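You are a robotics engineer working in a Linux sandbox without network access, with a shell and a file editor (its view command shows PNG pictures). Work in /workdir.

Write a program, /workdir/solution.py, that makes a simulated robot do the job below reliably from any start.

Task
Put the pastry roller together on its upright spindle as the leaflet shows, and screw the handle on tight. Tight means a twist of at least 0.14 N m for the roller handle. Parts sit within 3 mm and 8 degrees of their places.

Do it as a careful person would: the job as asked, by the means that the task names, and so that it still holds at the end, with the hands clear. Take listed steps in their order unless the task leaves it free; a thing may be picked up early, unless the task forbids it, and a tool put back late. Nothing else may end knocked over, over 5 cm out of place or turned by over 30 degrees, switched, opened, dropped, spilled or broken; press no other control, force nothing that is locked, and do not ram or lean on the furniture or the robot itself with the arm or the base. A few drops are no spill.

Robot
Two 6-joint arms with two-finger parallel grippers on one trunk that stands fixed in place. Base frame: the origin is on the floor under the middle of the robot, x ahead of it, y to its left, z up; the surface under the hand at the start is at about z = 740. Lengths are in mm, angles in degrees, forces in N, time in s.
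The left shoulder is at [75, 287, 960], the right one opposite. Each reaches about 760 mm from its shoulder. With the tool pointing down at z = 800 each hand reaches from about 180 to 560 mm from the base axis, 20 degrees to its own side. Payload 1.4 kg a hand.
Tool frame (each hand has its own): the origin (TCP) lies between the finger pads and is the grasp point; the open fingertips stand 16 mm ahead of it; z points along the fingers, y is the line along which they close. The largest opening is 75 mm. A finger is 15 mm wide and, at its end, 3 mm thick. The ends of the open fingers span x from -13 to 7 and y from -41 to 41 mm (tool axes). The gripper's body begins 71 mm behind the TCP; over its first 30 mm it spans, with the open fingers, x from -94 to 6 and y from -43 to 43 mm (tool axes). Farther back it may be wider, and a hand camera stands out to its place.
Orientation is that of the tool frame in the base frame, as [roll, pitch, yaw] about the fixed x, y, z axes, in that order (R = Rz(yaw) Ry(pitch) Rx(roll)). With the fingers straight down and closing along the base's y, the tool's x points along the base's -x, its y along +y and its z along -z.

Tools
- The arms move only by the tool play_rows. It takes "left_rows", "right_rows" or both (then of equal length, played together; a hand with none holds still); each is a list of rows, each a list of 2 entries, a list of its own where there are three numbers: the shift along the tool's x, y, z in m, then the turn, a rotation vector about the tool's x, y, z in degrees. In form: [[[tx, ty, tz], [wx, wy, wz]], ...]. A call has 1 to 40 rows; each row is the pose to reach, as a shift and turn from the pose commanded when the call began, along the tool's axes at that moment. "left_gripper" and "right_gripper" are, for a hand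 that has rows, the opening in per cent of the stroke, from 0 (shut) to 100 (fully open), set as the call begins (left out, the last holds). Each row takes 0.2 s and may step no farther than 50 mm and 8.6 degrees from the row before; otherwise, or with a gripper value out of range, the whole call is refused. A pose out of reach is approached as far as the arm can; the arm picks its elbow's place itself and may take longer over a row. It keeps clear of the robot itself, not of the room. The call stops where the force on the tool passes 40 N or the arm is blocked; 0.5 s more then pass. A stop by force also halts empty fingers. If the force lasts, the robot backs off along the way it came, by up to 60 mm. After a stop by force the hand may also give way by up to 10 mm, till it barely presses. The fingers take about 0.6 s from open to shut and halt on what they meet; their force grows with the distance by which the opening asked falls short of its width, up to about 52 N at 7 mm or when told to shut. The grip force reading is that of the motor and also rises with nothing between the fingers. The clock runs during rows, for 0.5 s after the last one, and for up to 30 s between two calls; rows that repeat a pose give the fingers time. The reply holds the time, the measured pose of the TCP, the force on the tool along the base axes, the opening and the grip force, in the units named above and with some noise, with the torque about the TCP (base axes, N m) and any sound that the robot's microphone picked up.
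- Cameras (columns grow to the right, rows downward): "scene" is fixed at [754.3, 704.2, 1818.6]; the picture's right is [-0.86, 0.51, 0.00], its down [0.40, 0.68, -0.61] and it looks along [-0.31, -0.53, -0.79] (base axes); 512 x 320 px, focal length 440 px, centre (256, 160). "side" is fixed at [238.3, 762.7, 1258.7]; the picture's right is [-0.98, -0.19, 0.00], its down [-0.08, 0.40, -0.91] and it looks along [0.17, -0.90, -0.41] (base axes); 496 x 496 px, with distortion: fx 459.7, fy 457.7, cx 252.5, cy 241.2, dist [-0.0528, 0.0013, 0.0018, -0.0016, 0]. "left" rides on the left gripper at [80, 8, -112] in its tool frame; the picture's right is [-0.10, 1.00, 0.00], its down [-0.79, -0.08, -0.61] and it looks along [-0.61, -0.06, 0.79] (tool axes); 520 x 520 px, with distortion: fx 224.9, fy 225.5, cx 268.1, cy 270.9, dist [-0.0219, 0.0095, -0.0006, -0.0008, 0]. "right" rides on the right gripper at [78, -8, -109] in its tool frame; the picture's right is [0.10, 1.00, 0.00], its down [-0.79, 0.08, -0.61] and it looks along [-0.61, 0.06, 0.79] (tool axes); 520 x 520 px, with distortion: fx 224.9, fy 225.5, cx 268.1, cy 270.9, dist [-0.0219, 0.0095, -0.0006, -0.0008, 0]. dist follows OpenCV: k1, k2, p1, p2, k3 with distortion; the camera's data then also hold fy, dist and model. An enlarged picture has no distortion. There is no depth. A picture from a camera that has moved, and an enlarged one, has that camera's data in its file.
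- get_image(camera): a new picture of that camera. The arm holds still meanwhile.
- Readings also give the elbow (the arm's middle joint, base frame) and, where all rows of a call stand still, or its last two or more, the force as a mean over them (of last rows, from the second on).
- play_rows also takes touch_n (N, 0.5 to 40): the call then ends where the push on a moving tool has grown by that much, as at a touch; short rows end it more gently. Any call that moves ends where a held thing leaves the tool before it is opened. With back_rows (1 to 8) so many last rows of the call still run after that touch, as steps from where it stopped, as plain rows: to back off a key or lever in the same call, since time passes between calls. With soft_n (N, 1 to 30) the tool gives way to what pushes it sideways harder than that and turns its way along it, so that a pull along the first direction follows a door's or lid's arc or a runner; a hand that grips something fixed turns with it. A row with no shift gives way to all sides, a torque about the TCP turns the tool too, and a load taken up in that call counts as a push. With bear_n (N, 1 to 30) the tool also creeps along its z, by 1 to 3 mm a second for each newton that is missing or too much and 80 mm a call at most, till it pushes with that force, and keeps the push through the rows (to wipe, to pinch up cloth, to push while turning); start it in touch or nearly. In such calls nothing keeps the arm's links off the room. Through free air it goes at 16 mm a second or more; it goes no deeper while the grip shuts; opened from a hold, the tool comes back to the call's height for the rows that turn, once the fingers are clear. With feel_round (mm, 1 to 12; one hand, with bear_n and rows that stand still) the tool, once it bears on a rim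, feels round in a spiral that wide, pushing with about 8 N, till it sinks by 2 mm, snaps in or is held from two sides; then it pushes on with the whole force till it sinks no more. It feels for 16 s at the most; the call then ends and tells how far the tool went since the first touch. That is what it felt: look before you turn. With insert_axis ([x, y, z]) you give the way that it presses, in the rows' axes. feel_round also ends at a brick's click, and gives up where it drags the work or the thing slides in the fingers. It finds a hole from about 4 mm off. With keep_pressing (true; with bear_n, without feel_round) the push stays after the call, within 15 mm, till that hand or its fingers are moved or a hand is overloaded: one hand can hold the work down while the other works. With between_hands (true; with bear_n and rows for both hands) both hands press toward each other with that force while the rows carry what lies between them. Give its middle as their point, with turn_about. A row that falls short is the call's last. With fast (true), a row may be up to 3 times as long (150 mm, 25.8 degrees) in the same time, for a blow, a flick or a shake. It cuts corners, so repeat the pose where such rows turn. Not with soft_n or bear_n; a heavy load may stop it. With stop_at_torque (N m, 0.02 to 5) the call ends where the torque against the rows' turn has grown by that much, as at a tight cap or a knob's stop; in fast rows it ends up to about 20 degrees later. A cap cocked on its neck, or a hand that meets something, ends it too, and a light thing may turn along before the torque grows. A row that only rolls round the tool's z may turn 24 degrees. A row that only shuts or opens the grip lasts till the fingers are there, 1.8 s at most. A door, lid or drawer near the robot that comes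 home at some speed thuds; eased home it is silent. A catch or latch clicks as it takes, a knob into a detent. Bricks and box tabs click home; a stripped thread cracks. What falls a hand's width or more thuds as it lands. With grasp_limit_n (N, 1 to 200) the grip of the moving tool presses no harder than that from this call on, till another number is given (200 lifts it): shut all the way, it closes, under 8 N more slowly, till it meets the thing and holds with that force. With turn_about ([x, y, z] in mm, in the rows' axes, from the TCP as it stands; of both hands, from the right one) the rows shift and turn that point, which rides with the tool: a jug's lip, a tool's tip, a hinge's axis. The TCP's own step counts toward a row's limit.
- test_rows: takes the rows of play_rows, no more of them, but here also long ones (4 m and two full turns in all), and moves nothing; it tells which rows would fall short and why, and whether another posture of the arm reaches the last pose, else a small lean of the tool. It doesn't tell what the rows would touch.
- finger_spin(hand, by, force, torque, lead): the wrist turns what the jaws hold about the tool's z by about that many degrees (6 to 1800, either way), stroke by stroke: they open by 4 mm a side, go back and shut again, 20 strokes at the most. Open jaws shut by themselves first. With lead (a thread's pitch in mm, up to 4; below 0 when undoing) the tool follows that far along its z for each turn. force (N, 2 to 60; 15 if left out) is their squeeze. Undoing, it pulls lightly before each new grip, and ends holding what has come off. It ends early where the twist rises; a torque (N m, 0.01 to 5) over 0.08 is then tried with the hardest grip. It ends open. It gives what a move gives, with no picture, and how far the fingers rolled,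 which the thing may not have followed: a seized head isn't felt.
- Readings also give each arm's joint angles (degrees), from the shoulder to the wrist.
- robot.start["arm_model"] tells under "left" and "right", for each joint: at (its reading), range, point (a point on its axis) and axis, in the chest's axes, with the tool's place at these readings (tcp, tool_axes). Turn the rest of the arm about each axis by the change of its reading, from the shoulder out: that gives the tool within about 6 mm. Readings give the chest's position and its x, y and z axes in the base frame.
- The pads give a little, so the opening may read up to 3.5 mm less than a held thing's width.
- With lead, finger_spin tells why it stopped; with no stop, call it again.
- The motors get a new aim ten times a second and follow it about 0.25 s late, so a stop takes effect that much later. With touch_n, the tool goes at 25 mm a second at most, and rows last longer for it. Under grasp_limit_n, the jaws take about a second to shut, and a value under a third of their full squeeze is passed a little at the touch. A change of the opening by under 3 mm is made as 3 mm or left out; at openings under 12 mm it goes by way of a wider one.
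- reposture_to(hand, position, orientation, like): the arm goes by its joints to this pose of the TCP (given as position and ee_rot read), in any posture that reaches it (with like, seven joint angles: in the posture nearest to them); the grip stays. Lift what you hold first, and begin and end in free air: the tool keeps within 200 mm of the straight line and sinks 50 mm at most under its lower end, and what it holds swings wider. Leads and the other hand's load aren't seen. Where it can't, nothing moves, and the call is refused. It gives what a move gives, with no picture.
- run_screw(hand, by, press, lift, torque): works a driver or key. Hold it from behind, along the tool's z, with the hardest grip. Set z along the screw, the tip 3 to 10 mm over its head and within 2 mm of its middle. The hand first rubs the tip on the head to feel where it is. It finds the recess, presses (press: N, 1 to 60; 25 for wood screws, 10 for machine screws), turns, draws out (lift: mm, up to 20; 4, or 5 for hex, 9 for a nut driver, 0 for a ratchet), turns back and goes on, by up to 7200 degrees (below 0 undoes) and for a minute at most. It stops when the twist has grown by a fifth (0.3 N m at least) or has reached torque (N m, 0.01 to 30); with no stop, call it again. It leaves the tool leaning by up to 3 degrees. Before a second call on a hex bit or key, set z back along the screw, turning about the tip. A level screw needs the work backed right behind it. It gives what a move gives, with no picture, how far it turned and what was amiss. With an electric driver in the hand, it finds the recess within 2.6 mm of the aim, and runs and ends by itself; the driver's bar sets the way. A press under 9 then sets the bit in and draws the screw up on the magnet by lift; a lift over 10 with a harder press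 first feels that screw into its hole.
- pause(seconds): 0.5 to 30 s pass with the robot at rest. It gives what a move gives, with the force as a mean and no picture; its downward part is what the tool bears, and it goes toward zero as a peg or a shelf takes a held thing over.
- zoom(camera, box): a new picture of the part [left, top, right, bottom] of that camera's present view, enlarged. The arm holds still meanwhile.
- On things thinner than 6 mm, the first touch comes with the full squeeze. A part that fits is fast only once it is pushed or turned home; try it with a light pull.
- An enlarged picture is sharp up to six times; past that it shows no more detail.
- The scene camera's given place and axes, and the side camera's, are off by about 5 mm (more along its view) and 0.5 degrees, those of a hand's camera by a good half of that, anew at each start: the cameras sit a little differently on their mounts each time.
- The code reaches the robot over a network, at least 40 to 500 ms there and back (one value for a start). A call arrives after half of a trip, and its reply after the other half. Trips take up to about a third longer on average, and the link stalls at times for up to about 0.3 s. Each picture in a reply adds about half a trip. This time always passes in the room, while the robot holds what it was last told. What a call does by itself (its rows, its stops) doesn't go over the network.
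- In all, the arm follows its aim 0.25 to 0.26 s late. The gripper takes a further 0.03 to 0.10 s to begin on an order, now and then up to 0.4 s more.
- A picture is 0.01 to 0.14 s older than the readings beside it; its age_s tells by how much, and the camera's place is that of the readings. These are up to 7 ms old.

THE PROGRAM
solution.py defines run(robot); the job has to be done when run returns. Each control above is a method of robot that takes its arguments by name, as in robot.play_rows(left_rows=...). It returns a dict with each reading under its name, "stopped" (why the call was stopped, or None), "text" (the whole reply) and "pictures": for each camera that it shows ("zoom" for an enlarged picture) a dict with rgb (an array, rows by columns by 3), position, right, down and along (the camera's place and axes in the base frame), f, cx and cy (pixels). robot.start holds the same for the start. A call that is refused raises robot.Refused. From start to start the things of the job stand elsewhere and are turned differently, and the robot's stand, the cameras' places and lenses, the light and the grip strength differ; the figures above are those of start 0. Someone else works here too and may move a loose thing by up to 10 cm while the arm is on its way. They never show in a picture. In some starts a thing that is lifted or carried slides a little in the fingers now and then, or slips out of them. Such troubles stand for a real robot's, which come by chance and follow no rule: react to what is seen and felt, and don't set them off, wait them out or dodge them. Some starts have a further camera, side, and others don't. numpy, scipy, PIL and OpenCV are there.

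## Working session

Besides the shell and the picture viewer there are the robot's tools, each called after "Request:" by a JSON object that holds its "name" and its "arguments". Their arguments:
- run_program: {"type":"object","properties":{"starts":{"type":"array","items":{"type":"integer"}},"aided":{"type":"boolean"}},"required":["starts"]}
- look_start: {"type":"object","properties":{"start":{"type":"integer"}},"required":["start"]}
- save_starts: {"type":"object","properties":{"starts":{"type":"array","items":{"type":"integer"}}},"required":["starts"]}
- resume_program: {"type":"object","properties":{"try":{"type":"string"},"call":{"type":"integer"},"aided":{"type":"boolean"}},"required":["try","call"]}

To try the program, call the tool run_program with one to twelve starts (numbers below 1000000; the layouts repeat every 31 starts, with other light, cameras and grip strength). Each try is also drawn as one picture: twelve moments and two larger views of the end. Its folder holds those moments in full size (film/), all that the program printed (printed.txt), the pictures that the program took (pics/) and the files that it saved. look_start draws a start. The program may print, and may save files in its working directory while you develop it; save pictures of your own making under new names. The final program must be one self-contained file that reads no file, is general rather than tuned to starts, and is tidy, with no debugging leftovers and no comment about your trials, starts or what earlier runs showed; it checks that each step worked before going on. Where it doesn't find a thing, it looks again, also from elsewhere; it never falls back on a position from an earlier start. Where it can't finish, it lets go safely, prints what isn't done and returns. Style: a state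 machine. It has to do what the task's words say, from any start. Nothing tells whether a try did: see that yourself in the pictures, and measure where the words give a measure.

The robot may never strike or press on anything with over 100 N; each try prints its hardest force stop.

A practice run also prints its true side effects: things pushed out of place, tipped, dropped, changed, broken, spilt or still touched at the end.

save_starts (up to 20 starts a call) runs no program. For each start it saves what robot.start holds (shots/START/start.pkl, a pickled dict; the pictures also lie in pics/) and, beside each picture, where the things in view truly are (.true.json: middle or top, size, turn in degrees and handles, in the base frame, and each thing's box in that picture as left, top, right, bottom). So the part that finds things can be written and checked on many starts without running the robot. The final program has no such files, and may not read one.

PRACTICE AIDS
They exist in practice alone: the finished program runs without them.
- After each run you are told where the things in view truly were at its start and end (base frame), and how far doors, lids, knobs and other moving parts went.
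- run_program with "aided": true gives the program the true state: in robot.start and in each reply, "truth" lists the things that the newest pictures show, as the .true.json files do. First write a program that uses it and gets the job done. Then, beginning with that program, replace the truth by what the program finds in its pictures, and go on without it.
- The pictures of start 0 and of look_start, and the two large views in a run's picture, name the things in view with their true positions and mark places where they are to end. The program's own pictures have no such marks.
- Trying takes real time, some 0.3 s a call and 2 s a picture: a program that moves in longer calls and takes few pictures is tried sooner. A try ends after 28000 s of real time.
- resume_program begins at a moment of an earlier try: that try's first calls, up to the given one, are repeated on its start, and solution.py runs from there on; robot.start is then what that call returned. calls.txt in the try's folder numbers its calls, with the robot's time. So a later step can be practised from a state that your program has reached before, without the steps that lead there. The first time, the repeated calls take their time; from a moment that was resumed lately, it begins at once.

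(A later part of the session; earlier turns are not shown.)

```bash
cd /workdir/dev && ls -la . src && wc -l src/*.py spy.py && cat build.sh && cat src/a_geom.py src/b_view.py
```

```text
.:
total 5264
drwxr-xr-x 3 agent agent    4096 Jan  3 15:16 .
drwxr-xr-x 7 agent agent    4096 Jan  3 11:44 ..
-rwxr-xr-x 1 agent agent      85 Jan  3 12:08 build.sh
-rw-r--r-- 1 agent agent    1353 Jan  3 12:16 c3.py
-rw-r--r-- 1 agent agent    1492 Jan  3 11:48 camerr.py
-rw-r--r-- 1 agent agent    1156 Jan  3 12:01 col.py
-rw-r--r-- 1 agent agent    1607 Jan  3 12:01 col2.py
-rw-r--r-- 1 agent agent     862 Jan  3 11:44 common.py
-rw-r--r-- 1 agent agent    2583 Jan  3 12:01 det0.py
-rw-r--r-- 1 agent agent     922 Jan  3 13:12 kp.py
-rw-r--r-- 1 agent agent    2413 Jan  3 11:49 lib0.py
-rw-r--r-- 1 agent agent  847479 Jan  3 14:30 m1.png
-rw-r--r-- 1 agent agent 4082207 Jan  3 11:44 m2.png
-rw-r--r-- 1 agent agent    1327 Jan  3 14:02 o1.txt
-rw-r--r-- 1 agent agent    1309 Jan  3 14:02 o2.txt
-rw-r--r-- 1 agent agent    1602 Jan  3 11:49 p1.py
-rw-r--r-- 1 agent agent    1789 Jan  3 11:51 p2.py
-rw-r--r-- 1 agent agent     972 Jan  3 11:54 p3.py
-rw-r--r-- 1 agent agent    1340 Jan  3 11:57 p4.py
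-rw-r--r-- 1 agent agent    1173 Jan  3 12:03 p5.py
-rw-r--r-- 1 agent agent    1574 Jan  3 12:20 p6.py
-rw-r--r-- 1 agent agent    1061 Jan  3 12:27 p7.py
-rw-r--r-- 1 agent agent    6177 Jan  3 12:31 p8.py
-rw-r--r-- 1 agent agent     235 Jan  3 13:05 p9.py
-rw-r--r-- 1 agent agent   87068 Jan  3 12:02 poseerr.pkl
-rw-r--r-- 1 agent agent     890 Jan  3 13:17 q1.py
-rw-r--r-- 1 agent agent    1136 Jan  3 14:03 q2.py
-rw-r--r-- 1 agent agent    1141 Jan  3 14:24 q3.py
-rw-r--r-- 1 agent agent      71 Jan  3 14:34 q4.py
-rw-r--r-- 1 agent agent     629 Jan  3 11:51 show.py
-rw-r--r-- 1 agent agent   73883 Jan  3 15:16 sol.py
-rw-r--r-- 1 agent agent   73135 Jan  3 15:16 sol_old.py
-rw-r--r-- 1 agent agent    7095 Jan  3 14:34 spy.py
drwxr-xr-x 2 agent agent    4096 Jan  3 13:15 src
-rw-r--r-- 1 agent agent     851 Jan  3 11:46 stat1.py
-rw-r--r-- 1 agent agent     640 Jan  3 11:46 stat2.py
-rw-r--r-- 1 agent agent     300 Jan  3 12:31 t10.py
-rw-r--r-- 1 agent agent    2089 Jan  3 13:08 t11.py
-rw-r--r-- 1 agent agent     726 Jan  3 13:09 t12.py
-rw-r--r-- 1 agent agent    1348 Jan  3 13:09 t13.py
-rw-r--r-- 1 agent agent    2571 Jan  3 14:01 t14.py
-rw-r--r-- 1 agent agent     739 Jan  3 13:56 t15.py
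-rw-r--r-- 1 agent agent     782 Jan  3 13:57 t16.py
-rw-r--r-- 1 agent agent    1781 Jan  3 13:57 t17.py
-rw-r--r-- 1 agent agent     726 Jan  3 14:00 t18.py
-rw-r--r-- 1 agent agent    1164 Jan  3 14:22 t19.py
-rw-r--r-- 1 agent agent    1030 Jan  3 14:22 t20.py
-rw-r--r-- 1 agent agent     996 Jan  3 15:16 t21.py
-rw-r--r-- 1 agent agent    1093 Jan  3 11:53 t3.py
-rw-r--r-- 1 agent agent    1360 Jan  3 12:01 t4.py
-rw-r--r-- 1 agent agent    1636 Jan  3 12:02 t5.py
-rw-r--r-- 1 agent agent    1250 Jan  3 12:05 t6.py
-rw-r--r-- 1 agent agent    1810 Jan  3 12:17 t7.py
-rw-r--r-- 1 agent agent    1412 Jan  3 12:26 t8.py
-rw-r--r-- 1 agent agent     665 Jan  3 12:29 t9.py
-rw-r--r-- 1 agent agent     339 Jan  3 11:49 t_ik.py

src:
total 96
drwxr-xr-x 2 agent agent  4096 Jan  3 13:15 .
drwxr-xr-x 3 agent agent  4096 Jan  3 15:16 ..
-rw-r--r-- 1 agent agent  5794 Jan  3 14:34 a_geom.py
-rw-r--r-- 1 agent agent  9871 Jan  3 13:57 b_view.py
-rw-r--r-- 1 agent agent  9645 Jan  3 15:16 b_zoom.py
-rw-r--r-- 1 agent agent  8102 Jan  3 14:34 c_arm.py
-rw-r--r-- 1 agent agent  6659 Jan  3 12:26 d_survey.py
-rw-r--r-- 1 agent agent  8284 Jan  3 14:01 e_room.py
-rw-r--r-- 1 agent agent  8095 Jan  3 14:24 f_plan.py
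-rw-r--r-- 1 agent agent 17433 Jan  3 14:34 g_job.py
  157 src/a_geom.py
  212 src/b_view.py
  196 src/b_zoom.py
  169 src/c_arm.py
  148 src/d_survey.py
  174 src/e_room.py
  172 src/f_plan.py
  388 src/g_job.py
  124 spy.py
 1740 total
#!/bin/bash
cd /workdir/dev; cat src/*.py > sol.py; cat sol.py "$@" > ../solution.py
"""Assemble the pastry roller on its upright spindle and screw its handle tight.

Lengths are in mm, angles in degrees and forces in N.  A pose is a pair (point, axes).
"""
from dataclasses import dataclass
from functools import lru_cache
from itertools import combinations, product

import cv2
import numpy as np
from scipy import ndimage
from scipy.optimize import least_squares, linear_sum_assignment, nnls
from scipy.spatial.transform import Rotation

# ---------------------------------------------------------------------------- the job

TABLE = 740.0
UP = np.array([0.0, 0.0, 1.0])


@dataclass(frozen=True)
class Kind:
    """A sort of part: its outer size and the colour by which it is told."""
    name: str
    colour: str
    radius: float
    height: float


CRIMPER = Kind("crimping wheel", "brass", 26.0, 12.0)
SPIKED = Kind("spiked wheel", "pale", 26.0, 12.0)
LONG = Kind("long spacer", "blue", 11.0, 18.0)
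SHORT = Kind("short spacer", "red", 11.0, 10.0)
COLLAR = Kind("end collar", "pale", 13.0, 9.0)
HANDLE = Kind("roller handle", "orange", 15.0, 75.0)
PLATE = Kind("spindle plate", "navy", 60.0, 8.0)

# The leaflet's order on the spindle, from the bottom up; the handle comes last.
LEAFLET = (CRIMPER, LONG, SPIKED, SHORT, SPIKED, SHORT, SPIKED, LONG, CRIMPER, COLLAR)

SEAT = TABLE + 83.0       # where the first wheel rests
SHOULDER = TABLE + 208.0  # where the plain shaft ends and its thread begins
TIP = TABLE + 218.0
SHAFT_RADIUS = 5.0

FINGERTIP = np.array([7.0, 0.0, 16.0])  # midway between the fingers' near corners, tool axes

# ---------------------------------------------------------------------------- geometry


def unit(v):
    return np.asarray(v, float) / np.linalg.norm(v, axis=-1, keepdims=True)


def turn(vector):
    """The rotation matrix of a rotation vector."""
    return cv2.Rodrigues(np.radians(np.asarray(vector, float)))[0]


def turn_vector(matrix):
    return Rotation.from_matrix(matrix).as_rotvec(degrees=True)


def turn_between(a, b):
    """The least rotation that takes direction a to direction b."""
    axis = np.cross(a, b)
    size = np.linalg.norm(axis)
    return turn(axis / max(size, 1e-9) * np.degrees(np.arctan2(size, np.dot(a, b))))


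def angle_between(a, b):
    return np.degrees(np.arccos(np.clip(np.dot(unit(a), unit(b)), -1, 1)))


def heading(v):
    return np.degrees(np.arctan2(v[1], v[0]))


def level_direction(yaw):
    return np.array([np.cos(np.radians(yaw)), np.sin(np.radians(yaw)), 0.0])


def wrap(angle, period=360.0):
    return (angle + period / 2) % period - period / 2


def flat_distance(a, b):
    return np.linalg.norm(np.asarray(a)[..., :2] - np.asarray(b)[..., :2], axis=-1)


def hand_axes(yaw, lean):
    """Tool axes with the fingers leaning from the plumb line toward yaw and closing level."""
    return turn([0, 0, yaw]) @ turn([0, 180 - lean, 0])


def between(a, b, step=30.0, swing=6.0):
    """Poses along the straight way from pose a to pose b, without a itself."""
    shift, spin = b[0] - a[0], turn_vector(b[1] @ a[1].T)
    n = int(max(1, np.ceil(np.linalg.norm(shift) / step), np.ceil(np.linalg.norm(spin) / swing)))
    return [(a[0] + shift * k / n, turn(spin * k / n) @ a[1]) for k in range(1, n + 1)]


# ---------------------------------------------------------------------------- the arm's build

UPPER_ARM, FOREARM, WRIST_LINK = 264.0, 252.25, 74.0
SHOULDER_OUT, ELBOW_BEND = 20.0, 13.76
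WRIST = np.array([-44.1, 0.0, -166.3])  # where the last two axes cross, in the tool frame
RANGES = np.array([[-148, 173], [-88, 118], [2, 175], [-88, 88], [2, 178], [-118, 118]], float)


def arm_root(side):
    """The first joint's axis at shoulder height; side is 1 for left and -1 for right."""
    return np.array([60.0, 300.0 * side, 960.0])


def arm_chain(side, q):
    """Shoulder, elbow and both wrist points, and the tool's axes, for joint angles q."""
    swing = turn([0, 0, -side * q[0]])
    slope = np.radians([90, q[1], q[1] + q[2] - ELBOW_BEND, q[1] + q[2] + q[3]])
    links = np.c_[np.sin(slope), np.zeros(4), np.cos(slope)]
    links *= np.array([SHOULDER_OUT, UPPER_ARM, FOREARM, WRIST_LINK])[:, None]
    axes = (swing @ turn([0, np.degrees(slope[3]), 0]) @ turn([side * (90 - q[4]), 0, 0])
            @ turn([0, 0, -side * q[5]]))
    return arm_root(side) + np.cumsum(links, axis=0) @ swing.T, axes


def forward(side, q):
    points, axes = arm_chain(side, q)
    return points[3] - axes @ WRIST, axes


def inverse(side, pose):
    """Joint angles for a pose, and by how much the arm could still stretch there."""
    wrist = pose[0] + pose[1] @ WRIST - arm_root(side)
    swing = heading(wrist)
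    axes = turn([0, 0, -swing]) @ pose[1]
    pitch = np.arctan2(axes[0, 2], axes[2, 2]) % (2 * np.pi)
    splay = -np.degrees(np.arcsin(np.clip(axes[1, 2], -1, 1)))
    roll = heading((turn([-splay, 0, 0]) @ turn([0, -np.degrees(pitch), 0]) @ axes)[:, 0])
    out = np.hypot(wrist[0], wrist[1]) - SHOULDER_OUT - WRIST_LINK * np.sin(pitch)
    rise = wrist[2] - WRIST_LINK * np.cos(pitch)
    span = np.hypot(out, rise)
    fold = np.arccos(np.clip((span ** 2 - UPPER_ARM ** 2 - FOREARM ** 2)
                             / (2 * UPPER_ARM * FOREARM), -1, 1))
    lift = np.arctan2(out, rise) - np.arctan2(FOREARM * np.sin(fold),
                                              UPPER_ARM + FOREARM * np.cos(fold))
    lift, fold, pitch = np.degrees([lift, fold, pitch])
    q = [-side * swing, lift, fold + ELBOW_BEND, pitch - lift - fold - ELBOW_BEND,
         90 - side * splay, -side * roll]
    return np.array(q), UPPER_ARM + FOREARM - span


def wrist_error(side, q, offsets):
    """How the hand is turned from its reading when the wrist's joints are off by offsets."""
    return arm_chain(side, q + np.r_[0, 0, 0, offsets])[1] @ arm_chain(side, q)[1].T


# ---------------------------------------------------------------------------- pictures


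class View:
    """A picture with its lens and the camera's pose."""

    def __init__(self, picture, arm=None, wood=None):
        self.rgb = picture["rgb"]
        self.focal = np.array([picture["f"], picture.get("fy", picture["f"])], float)
        self.centre = np.array([picture["cx"], picture["cy"]], float)
        self.dist = np.array(picture.get("dist", np.zeros(5)), float)
        self.origin = np.array(picture["position"], float)
        self.axes = np.array([picture["right"], picture["down"], picture["along"]], float).T
        self.size = np.array(self.rgb.shape[1::-1])
        self.given, self.arm = (self.origin, self.axes), arm
        if arm:
            self.q, self.read = arm.q, arm.read
            self.correct(arm.offsets, arm.shift)
        logs = np.log(cv2.GaussianBlur(self.rgb.astype(np.float32), (0, 0), 0.8) + 6)
        tint = np.dstack([logs[..., 0] - logs[..., 1], logs[..., 2] - logs[..., 1], logs[..., 1]])
        self.wood = wood_tint(tint) if wood is None else wood
        self.tint = tint - self.wood  # redness, blueness and lightness against the table's wood

    def correct(self, twist, shift):
        """Mend the given pose by the wrist's errors, or by a fixed camera's own turn."""
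        origin, axes = self.given
        if self.arm:
            error = wrist_error(self.arm.side, self.q, twist)
            origin = self.read[0] + error @ (origin - self.read[0] + self.read[1] @ self.arm.mount)
        else:
            error = turn(twist)
        self.origin, self.axes = origin + shift, error @ axes

    def pixels(self, points):
        local = (np.asarray(points, float) - self.origin) @ self.axes
        x, y = np.moveaxis(local[..., :2] / np.maximum(local[..., 2:], 1.0), -1, 0)
        k1, k2, p1, p2, k3 = self.dist
        r2 = np.minimum(x * x + y * y, 4.0)
        gain = 1 + r2 * (k1 + r2 * (k2 + r2 * k3))
        bent = np.stack([x * gain + 2 * p1 * x * y + p2 * (r2 + 2 * x * x),
                         y * gain + p1 * (r2 + 2 * y * y) + 2 * p2 * x * y], axis=-1)
        return bent * self.focal + self.centre

    def local_rays(self, pixels):
        plain = (np.asarray(pixels, float).reshape(-1, 1, 2) - self.centre) / self.focal
        plain = cv2.undistortPoints(plain, np.eye(3), self.dist)[:, 0]
        return unit(np.c_[plain, np.ones(len(plain))])

    def rays(self, pixels):
        return self.local_rays(pixels) @ self.axes.T

    def on_level(self, pixels, z):
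        """Where the rays through pixels meet the level plane at height z."""
        rays = self.rays(pixels)
        return self.origin + rays * ((z - self.origin[2]) / np.minimum(rays[:, 2:], -1e-3))

    def shows(self, pixels, margin=0):
        return np.all((pixels >= margin) & (pixels <= self.size - 1 - margin), axis=-1)

    def look_up(self, image, points):
        """The values of an image of this view at points in space; zero outside it."""
        pixels = self.pixels(points)
        at = np.clip(np.round(pixels), 0, self.size - 1).astype(int)
        return image[at[..., 1], at[..., 0]] * self.shows(pixels)

    def mask(self, colour):
        red, blue, light = np.moveaxis(self.tint, -1, 0)
        if colour == "red":
            return grown((red > 0.45) & (light > -2.6)) & (red > 0.3)
        if colour == "blue":
            return grown((red < -0.4) & (blue > 0.7)) & (blue > 0.42)
        if colour == "navy":
            return (red < -0.17) & (blue > 0.27) & (blue < 0.8) & (light < -0.8)
        if colour == "pale":
            bluish = grown((red < -0.33) & (blue > 0.45), 3)
            return (red < -0.06) & (blue > 0.13) & (light > -0.8) & ~bluish
        if colour == "brass":
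            return (blue < -0.45) & (red < 0.08 - 0.09 * blue) & (light > -1.4)
        if colour == "orange":
            return (blue < -0.3) & (red >= 0.08 - 0.09 * blue) & (red < 0.5) & (light > -1.6)
        wood = (abs(red) < 0.07) & (abs(blue + 0.05) < 0.17) & (light > -0.9)
        if colour == "wood":
            return wood
        # Wood in any light: its colour deepens in the shade.
        shade = np.clip(-light, 0, None)
        return wood | (abs(red - 0.12 * shade) < 0.06) & (abs(blue + 0.45 * shade) < 0.17) & (shade < 1)


def grown(mask, by=2):
    return ndimage.binary_dilation(mask, iterations=by)


def wood_tint(tint):
    """The table's own tint in a wide picture, which takes out the camera's colour cast."""
    red, blue, light = np.moveaxis(tint, -1, 0)
    woody = (red > 0.12) & (red < 0.38) & (blue > -0.68) & (blue < -0.25) & (light > 4.2)
    if woody.sum() < 500:
        woody = light > np.median(light)
    return np.median(tint[woody], axis=0)


# ---------------------------------------------------------------------------- finding things


@dataclass(eq=False)
class Thing:
    """A part somewhere: its middle and its axis (a handle's points to its steel end)."""
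    kind: Kind
    point: np.ndarray
    axis: np.ndarray


def outlines(mask, least=10):
    """The convex outline of each whole blob in a mask, with the share of it that is filled."""
    mask = cv2.morphologyEx(mask.astype(np.uint8), cv2.MORPH_CLOSE, np.ones((3, 3), np.uint8))
    for contour in cv2.findContours(mask, cv2.RETR_EXTERNAL, cv2.CHAIN_APPROX_SIMPLE)[0]:
        hull = cv2.convexHull(contour)
        area = cv2.contourArea(hull)
        corners = hull[:, 0]
        if area >= least and corners.min() > 0 and np.all(corners < np.array(mask.shape[::-1]) - 1):
            yield corners.astype(float), cv2.contourArea(contour) / area


def middle_of(outline):
    moments = cv2.moments(outline[:, :2].astype(np.float32))
    if moments["m00"] < 1:
        return outline.mean(axis=0)
    return np.array([moments["m10"] / moments["m00"], moments["m01"] / moments["m00"], outline[0, 2]])


def wood_around(view, wood, outline, gap=9.0):
    """The share of bare table on a line that runs round an outline."""
    middle = middle_of(outline)
    ways = np.array([level_direction(yaw) for yaw in range(0, 360, 12)])
    reach = ((outline - middle) @ ways.T).max(axis=0)
    return view.look_up(wood, middle + ways * (reach[:, None] + gap)).mean()


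# What of a lying ring shows in its colour: height of its middle, width, and thickness.
RING_LOOKS = {CRIMPER: (7, 49, 8), SPIKED: (8, 43, 9), LONG: (9, 22, 18), SHORT: (5, 22, 10),
              COLLAR: (7, 25, 5)}


def find_rings(view, wood):
    for kind, (height, width, thickness) in RING_LOOKS.items():
        for corners, _ in outlines(view.mask(kind.colour)):
            outline = view.on_level(corners, TABLE + height)
            middle = middle_of(outline)
            away = (middle - view.origin) * [1, 1, 0]
            stretch = np.linalg.norm(away) / (view.origin[2] - middle[2])
            across = np.ptp(outline @ np.cross(UP, unit(away))) / width
            along = np.ptp(outline @ unit(away)) / (width + thickness * stretch)
            if (stretch < 4 and 0.72 < across < 1.3 and 0.62 < along < 1.35
                    and wood_around(view, wood, outline) > 0.55):
                yield Thing(kind, np.r_[middle[:2], TABLE + kind.height / 2], UP)


def find_plates(view, wood):
    for corners, _ in outlines(view.mask("navy"), 60):
        outline = view.on_level(corners, TABLE + 6)
        middle, sides, yaw = cv2.minAreaRect(outline[:, :2].astype(np.float32))
        if (100 < max(sides) < 150 and 65 < min(sides) < 110
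                and wood_around(view, wood, outline) > 0.45):
            yield Thing(PLATE, np.r_[middle, TABLE + 4],
                        level_direction(yaw + (90 if sides[1] > sides[0] else 0)))


def handle_body(middle, axis):
    """The corners of the wooden part of a handle that lies on one of its six faces."""
    side = np.cross(UP, axis)
    six = np.radians(np.arange(0, 360, 60))
    section = HANDLE.radius * (np.outer(np.cos(six), side) + np.outer(np.sin(six), UP))
    return middle + np.r_[section - 37.5 * axis, section + 27.5 * axis]


def overlap(a, b):
    """Intersection over union of the convex hulls of two sets of pixels."""
    a, b = (cv2.convexHull(p.astype(np.float32)) for p in (a, b))
    both = cv2.intersectConvexConvex(a, b)[0]
    return both / (cv2.contourArea(a) + cv2.contourArea(b) - both + 1e-6)


def find_handles(view, wood):
    pale = cv2.blur(view.mask("pale").astype(np.float32), (3, 3))
    for corners, filled in outlines(view.mask("orange"), 40):
        outline = view.on_level(corners, TABLE + 14)
        middle = middle_of(outline)
        if filled < 0.7 or not 45 < np.ptp(outline, axis=0).max() < 160:
            continue
        fit, yaw = max((overlap(corners, view.pixels(handle_body(
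            middle + 5 * level_direction(yaw), level_direction(yaw)))), yaw)
            for yaw in range(0, 180, 5))
        if fit < 0.6 or wood_around(view, wood, outline) < 0.65:
            continue
        ends = level_direction(yaw) * [[1], [-1]]
        cap = np.array(list(product((34, 38, 42), (-7, 0, 7), (0, 6, 11))), float)
        steel = [view.look_up(pale, middle + cap @ [end, np.cross(UP, end), UP]).mean() for end in ends]
        axis = ends[np.argmax(steel)]
        yield Thing(HANDLE, middle + 5 * axis, axis * max(np.ptp(steel), 0.01))


def find_things(view):
    """All that looks like a part lying on the table in a wide picture."""
    wood = view.mask("shaded wood")
    handles = list(find_handles(view, wood))
    caps = [h.point + end * 32 * unit(h.axis) for h in handles for end in (1, -1)]
    rings = [ring for ring in find_rings(view, wood)
             if ring.kind is not COLLAR or all(flat_distance(ring.point, cap) > 17 for cap in caps)]
    return [thing for thing in rings + handles + list(find_plates(view, wood))
            if 100 < thing.point[0] < 900 and abs(thing.point[1]) < 650]
```

```bash
cd /workdir/dev && cat src/b_zoom.py
```

```text
# ---------------------------------------------------------------------------- close looks
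# A shape is an array of short pieces of edge, each five points in space.

CLEAR, FAINT = 0.56, 0.45  # the strength of a fit that needs no second try, and the least one
ALONG_PIECE = np.linspace(-0.4, 0.4, 5)


def arc(frame, radius, z, middle=0.0, span=360.0):
    """An arc round a frame's z axis; its angle counts from the frame's x axis."""
    count = int(np.clip(np.radians(span) * radius / 3.5, 3, 14))
    steps = (np.arange(count)[:, None] + 0.5 + ALONG_PIECE) / count - 0.5
    angle = np.radians(middle + span * steps)
    local = np.dstack([radius * np.cos(angle), radius * np.sin(angle), np.full(angle.shape, z)])
    return frame[0] + local @ frame[1].T


def stroke(frame, a, b, count):
    steps = (np.arange(count)[:, None] + 0.5 + ALONG_PIECE) / count
    return frame[0] + (np.array(a) + steps[..., None] * np.subtract(b, a)) @ frame[1].T


def walls(view, frame, radius, low, high, count):
    """The two lines along which a cylinder's wall turns out of sight."""
    x = radius ** 2 / ((view.origin - frame[0]) @ frame[1][:, 0])
    y = np.sqrt(radius ** 2 - x ** 2)
    return np.concatenate([stroke(frame, (x, way * y, low), (x, way * y, high), count)
                           for way in (1, -1)])


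def facing(view, point, axis):
    """A frame at a point with z along an axis and x toward the camera."""
    y = unit(np.cross(axis, view.origin - point))
    return point, np.array([np.cross(y, axis), y, axis]).T


def ring_shape(view, kind, point, axis):
    frame, top = facing(view, point, axis), kind.height / 2
    if kind is CRIMPER:
        parts = [arc(frame, 12.6, top), arc(frame, 13.1, top - 0.5, 0, 180), arc(frame, 5.9, top),
                 arc(frame, 5.3, top - 0.6, 180, 150)]
    elif kind is SPIKED:
        parts = [arc(frame, 17.8, top), arc(frame, 5.4, top)]
    else:
        parts = [arc(frame, kind.radius - 0.5, top), arc(frame, kind.radius, top - 0.5, 0, 170),
                 arc(frame, kind.radius, 0.3 - top, 0, 160), arc(frame, 6.0, top),
                 arc(frame, 5.3, top - 0.7, 180, 150),
                 walls(view, frame, kind.radius, 1 - top, top - 1, int(kind.height / 3))]
    return np.concatenate(parts)


def tip_shape(view, point, axis):
    frame = facing(view, point, axis)
    return np.concatenate([arc(frame, 3.0, 0), arc(frame, SHAFT_RADIUS, -9.2, 0, 170),
                           arc(frame, 3.95, -8, 0, 120), walls(view, frame, 3.95, -7, -2, 2),
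                           walls(view, frame, SHAFT_RADIUS, -42, -11, 9)])


def capped_tip_shape(view, point, axis):
    """The threaded tip with the end collar round it, seen from about their own height."""
    frame = facing(view, point, axis)
    return np.concatenate([arc(frame, 3.0, 0, 0, 160), walls(view, frame, 3.85, -8, -2, 3),
                           arc(frame, COLLAR.radius, -10.5, 0, 170),
                           walls(view, frame, COLLAR.radius, -18, -11, 4)])


def handle_shape(view, point, axis, face=None):
    """A handle's steel end and, if the way one of its six faces looks is known, its long edges."""
    frame = facing(view, point + HANDLE.height / 2 * axis, -axis)
    parts = [arc(frame, 13.85, z, 0, 170) for z in (0.45, 9.8)] + [walls(view, frame, 13.85, 1, 9, 4)]
    if face is not None:
        for corner in heading(face @ frame[1]) + np.arange(30, 360, 60):
            if abs(wrap(corner)) < 110:
                x, y, _ = HANDLE.radius * level_direction(corner)
                parts.append(stroke(frame, (x, y, 13), (x, y, 66 if x > 7 else 36), 8))
    return np.concatenate(parts)


def joint_shape(view, point, axis, gap):
    """The end collar with its top at a point, and the handle's steel end a gap above it."""
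    frame = facing(view, point, axis)
    return np.concatenate([arc(frame, COLLAR.radius, z, 0, 170) for z in (-0.5, -8.6)]
                          + [walls(view, frame, COLLAR.radius, -8, -1, 4),
                             handle_shape(view, point + (gap + HANDLE.height / 2) * axis, -axis)])


def finger_shape(pose, gap):
    outline = [(-14, 0, 6.5), (-5, 0, 16), (7, 0, 16), (7, 1.5, 16), (7, 4.2, 6)]
    corners = [(np.array(outline) + [0, gap / 2, 0]) * [1, way, 1] for way in (1, -1)]
    return np.concatenate([stroke(pose, a, b, count) for side in corners
                           for a, b, count in zip(side, side[1:], (2, 4, 2, 4))])


def edge_strength(view, blur, pixels, normals):
    """How clearly, from 0 to 1, the picture has an edge along each piece."""
    image = cv2.GaussianBlur(np.sqrt(view.rgb.astype(np.float32)), (0, 0), blur)
    at = pixels.reshape(len(pixels), -1, 2).astype(np.float32)
    slope = sum(cv2.remap(cv2.Sobel(image, -1, 1 - k, k), at, None, cv2.INTER_LINEAR)
                .reshape(*pixels.shape[:3], 3) * normals[..., k, None] for k in (0, 1))
    step = np.linalg.norm(slope.mean(axis=2), axis=-1) * blur / 3.2
    return step / (step + 0.7)


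def lattice(spans, halves):
    """All combinations of evenly spaced numbers, so many each side of zero up to a span."""
    steps = [span * np.arange(-half, half + 1) / max(half, 1) for span, half in zip(spans, halves)]
    return np.stack(np.meshgrid(*steps), axis=-1).reshape(-1, len(steps))


def fit_shape(view, shape, reach, distance):
    """The numbers x for which shape(x) lies best on the picture's edges, and how well it does.

    x holds a shift across, up and along the line of sight, then two turns, then any length
    of the shape's own; reach holds how far each may go.
    """
    reach, x = np.array(reach, float), np.zeros(len(reach))
    scale = view.focal[0] / distance
    for blur, side, share in ((0.45, None, 1.0), (0.25, 0.6, 0.7), (0.14, 0.25, 0.25), (0.12, 0.08, 0.08)):
        pixels = view.pixels(shape(x))
        slopes = np.array([view.pixels(shape(x + one)) - pixels for one in np.eye(len(x))])
        normals = unit(np.gradient(pixels, axis=1))[..., ::-1] * [1, -1]
        blur = max(blur * scale, 0.8)
        if side is None:  # search the whole reach, without the turns
            halves = np.round(reach * np.linalg.norm(slopes, axis=-1).mean(axis=(1, 2)) / scale / 0.7)
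            halves[3:5] = 0
            tries = lattice(0.9 * reach, halves)
            strength = np.concatenate([
                edge_strength(view, blur, pixels + np.tensordot(some, slopes, 1), normals).mean(axis=1)
                for some in np.array_split(tries, len(tries) // 4000 + 1)])
        else:  # refine, with each piece moving only across itself
            spans = np.r_[side, side, share * reach[2:5], np.full(len(x[5:]), side)]
            tries = lattice(spans, [2, 2, 3, 2, 2, 2][:len(x)])
            moves = np.round(tries @ (slopes * normals).sum(axis=-1).mean(axis=-1) * 4).astype(int)
            most = abs(moves).max()
            profiles = edge_strength(view, blur, pixels + np.multiply.outer(
                np.arange(-most, most + 1) / 4, normals), normals)
            strength = np.take_along_axis(profiles, moves + most, axis=0).mean(axis=1)
        best = np.argmax(strength - 0.002 * (((x + tries) / reach) ** 2).sum(axis=1))
        x = x + tries[best]
    return x, strength[best]


def fit_upright(view, shape, point, axis, reach):
    """Fit shape(point, axis, ...) near a guess: these arguments, and then the fit's strength."""
    sight = unit(point - view.origin)
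    across = unit(np.cross(sight, axis))
    ways = np.array([across, np.cross(across, sight), sight])
    turns = np.array([across, np.cross(across, axis)])

    def placed(x):
        return point + x[:3] @ ways, turn(x[3:5] @ turns) @ axis, *x[5:]

    x, strength = fit_shape(view, lambda x: shape(*placed(x)), reach,
                            np.linalg.norm(point - view.origin))
    return *placed(x), strength


def fit_part(view, kind, point, axis, reach, face=UP):
    """Fit a ring or the handle; face is the way one of the handle's six faces looks."""
    def shape(point, axis):
        return handle_shape(view, point, axis, face) if kind is HANDLE else ring_shape(view, kind, point, axis)

    return fit_upright(view, shape, point, axis, (reach, reach, 10, 5, 3))


def best_fit(view, kind, point, axis, reach, pivot, face=UP):
    """Fit a part and, if that is weak, try again farther round and turned about a pivot."""
    best = fit_part(view, kind, point, axis, reach, face)
    for angle in (0, 8, -8, 16, -16, 26, -26):
        if best[2] > CLEAR:
            break
        swivel = turn(angle * pivot)
        best = max(best, fit_part(view, kind, point, swivel @ axis, max(reach, 11),
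                                  None if face is None else swivel @ face), key=lambda fit: fit[2])
    return best


def fit_tip(view, point, reach, shape=tip_shape):
    return fit_upright(view, lambda p, a: shape(view, p, a), point, UP, (reach, reach, 12, 0.3, 3))


def fit_joint(view, point):
    """The collar's top, the gap from it to the handle, and the fit's strength."""
    top, _, gap, strength = fit_upright(view, lambda p, a, gap: joint_shape(view, p, a, 6 + gap),
                                        point, UP, (8, 5, 10, 2, 3, 5.5))
    return top, 6 + gap, strength


def fit_fingers(view, pose, gap):
    """How far the fingertips show from where they should, and the fit's strength."""
    sight = unit(pose[0] + pose[1] @ FINGERTIP - view.origin)
    ways = np.array([pose[1][:, 1], np.cross(pose[1][:, 1], sight), sight])
    x, strength = fit_shape(view, lambda x: finger_shape((pose[0] + x @ ways, pose[1]), gap),
                            (8, 8, 16), 146.0)
    return x @ ways, strength
```

```bash
cd /workdir/dev && cat src/c_arm.py
```

```text
# ---------------------------------------------------------------------------- the arms

# A joint's aim less its reading, while the joint turns back and while it turns forth.
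TRAILING = np.array([[-0.36, -1.9, -1.1, -1.25, -1.1, -0.75], [0.3, 1.3, 1.05, 1.05, 1.1, 0.75]])


class Setback(Exception):
    """A step did not work out; the message says what was seen or felt."""


class Arm:
    """An arm with its calibration, and moves that allow for the friction in its joints."""

    def __init__(self, robot, name):
        self.robot, self.name, self.side = robot, name, 1 if name == "left" else -1
        self.offsets = np.zeros(3)  # zero errors of the wrist's joints
        self.shift = np.zeros(3)    # from the TCP as read to the true one
        self.mount = np.zeros(3)    # from the camera's given place to its true one, tool axes
        self.lag, self.forth = TRAILING.copy(), np.zeros(6, int)
        self.lens = self.wood = self.tip = None
        self.note(robot.start)
        self.aim, self.aim_known = self.read, False

    def note(self, reply):
        axes = Rotation.from_euler("xyz", reply[self.name + "_ee_rot"], degrees=True).as_matrix()
        self.read = np.array(reply[self.name + "_position"], float), axes
        self.q = inverse(self.side, self.read)[0]
        self.gap = reply[self.name + "_finger_gap"]
        self.reply = reply

    def pose_at(self, q):
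        point, axes = forward(self.side, q)
        return point + self.shift, wrist_error(self.side, q, self.offsets) @ axes

    @property
    def pose(self):
        return self.pose_at(self.q)

    def raise_by(self, height):
        """Mend the calibration when the hand turns out to be so much higher than thought."""
        self.shift = self.shift + height * UP
        if self.tip is not None:
            self.tip = self.tip + height * UP

    def bearing(self, point):
        return heading(point - arm_root(self.side))

    def joints_for(self, pose, spare=3.0, slack=2.0):
        """The joint readings that put the tool truly at a pose; None if there are none.

        The joints keep spare degrees from their stops, and the arm some slack to stretch.
        """
        axes = pose[1]
        for _ in range(3):
            q, stretch = inverse(self.side, (pose[0] - self.shift, axes))
            axes = wrist_error(self.side, q, self.offsets).T @ pose[1]
        inside = np.all(q > RANGES[:, 0] + spare) and np.all(q < RANGES[:, 1] - spare)
        return q if inside and stretch > slack else None

    def line(self, goal, step, start=None):
        """The joint path along the straight way to a pose."""
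        return self.path(between(start or self.pose, goal, step, max(step / 4, 1.0)))

    def path(self, poses):
        path = [self.joints_for(pose, 1.5, 0.7) for pose in poses]
        if any(q is None for q in path):
            raise Setback(f"the {self.name} arm can't reach that way")
        return path

    def play(self, aims, **options):
        """Command a run of poses, and say whether all were played."""
        steps = [step for a, b in zip([self.aim] + aims, aims) for step in between(a, b, 45.0, 8.0)]
        for first in range(0, len(steps), 40):
            point, axes = self.aim
            rows = [[((p - point) @ axes / 1000).tolist(), turn_vector(axes.T @ r).tolist()]
                    for p, r in steps[first:first + 40]]
            self.note(self.robot.play_rows(**{self.name + "_rows": rows}, **options))
            self.aim = steps[first + len(rows) - 1]
            stopped = self.reply["stopped"]
            # A row that falls short ends the call too, but only the reply's text says so.
            if (stopped or "out of reach" in self.reply["text"]
                    or np.linalg.norm(self.aim[0] - self.read[0]) > 45):
                self.aim, self.aim_known = self.read, "now the measured one" in (stopped or "")
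                return False
        return True

    def follow(self, path, free=False, **options):
        """Go along a joint path, each joint led by as much as it trails; say whether it got there.

        A move through free air also shows by how much the joints trail at present.
        """
        aims, last, run = [], self.q, np.zeros(6)
        for q in path:
            forth = np.where(abs(q - last) > 0.02, q > last, self.forth).astype(int)
            lag = self.lag[forth, range(6)]
            if not aims:
                aims.append(forward(self.side, last + lag))
            aims.append(forward(self.side, q + lag))
            run = np.where(forth == self.forth, run, 0) + abs(q - last)
            last, self.forth = q, forth
        done = self.play(aims + [aims[-1]] * 2, **options)
        if done and free and self.aim_known:
            self.lag[self.forth, range(6)] += 0.6 * np.clip(last - self.q, -1, 1) * (run > 1.2)
        return done

    def move(self, path, **options):
        """Follow a path that should be free."""
        if not self.follow(path, free=True, **options):
            raise Setback(f"the {self.name} arm was held up: "
                          f"{self.reply['stopped'] or 'a pose was out of its reach'}")

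    def shift_by(self, shift, step, **options):
        return self.follow(self.line((self.pose[0] + shift, self.pose[1]), step), **options)

    def nudge(self, pose, local, within):
        """Creep up on a nearby pose till a point of the tool is plumb over its place there.

        Each joint only turns on the way that it last went, in which friction has no slack.
        """
        def error(q):
            point, axes = self.pose_at(q)
            return np.r_[point - pose[0] + (axes - pose[1]) @ local,
                         turn_vector(axes @ pose[1].T)] * [1, 1, 0.2, 0.3, 0.3, 0.1]

        for _ in range(4):
            off, ways = error(self.q), np.diag(2.0 * self.forth - 1)
            slopes = np.array([error(self.q + way) - off for way in ways]).T
            steps = nnls(np.r_[slopes, 0.5 * np.eye(6)], np.r_[-off, np.zeros(6)])[0]
            if np.linalg.norm(off[:2]) < within or np.linalg.norm((slopes @ steps)[:2]) < within / 2:
                break
            aim = inverse(self.side, self.aim)[0] + steps @ ways
            self.play([forward(self.side, aim)] * 2)
        if self.aim_known:
            self.lag[self.forth, range(6)] = inverse(self.side, self.aim)[0] - self.q
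        return np.linalg.norm(error(self.q)[:2])

    def reset_aim(self, q):
        """Command a posture outright, so that the aim is known again."""
        aim = forward(self.side, q)
        self.robot.reposture_to(
            hand=self.name, position=aim[0].tolist(),
            orientation=Rotation.from_matrix(aim[1]).as_euler("xyz", degrees=True).tolist())
        self.note(self.robot.pause(seconds=0.8))
        self.aim, self.aim_known = aim, True

    def grip(self, gap, **options):
        """Set the fingers to an opening, with the arm at rest."""
        opening = {self.name + "_gripper": float(np.clip(gap / 0.75, 0, 100))}
        self.play([self.aim] * 6, **opening, **options)

    def look(self):
        """A wide picture from the hand's camera."""
        picture = self.robot.get_image(camera=self.name)["pictures"][self.name]
        self.lens = View(picture, self, self.wood)
        return self.lens

    def zoom(self, points, margin):
        """An enlarged picture that shows some points with a margin round them."""
        (point, axes), (then, then_axes) = self.pose, self.pose_at(self.lens.q)
        self.lens.correct(self.offsets, self.shift)
        points = then + (np.array(points) - point) @ axes @ then_axes.T
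        pixels = self.lens.pixels(points)
        margin *= self.lens.focal[0] / ((points - self.lens.origin) @ self.lens.axes[:, 2]).min()
        half = np.clip(np.ptp(pixels, axis=0).max() / 2 + margin, 44, 255)
        middle = np.clip((pixels.min(axis=0) + pixels.max(axis=0)) / 2, half, self.lens.size - half)
        reply = self.robot.zoom(camera=self.name, box=np.r_[middle - half, middle + half].tolist())
        return View(reply["pictures"]["zoom"], self, self.wood)
```

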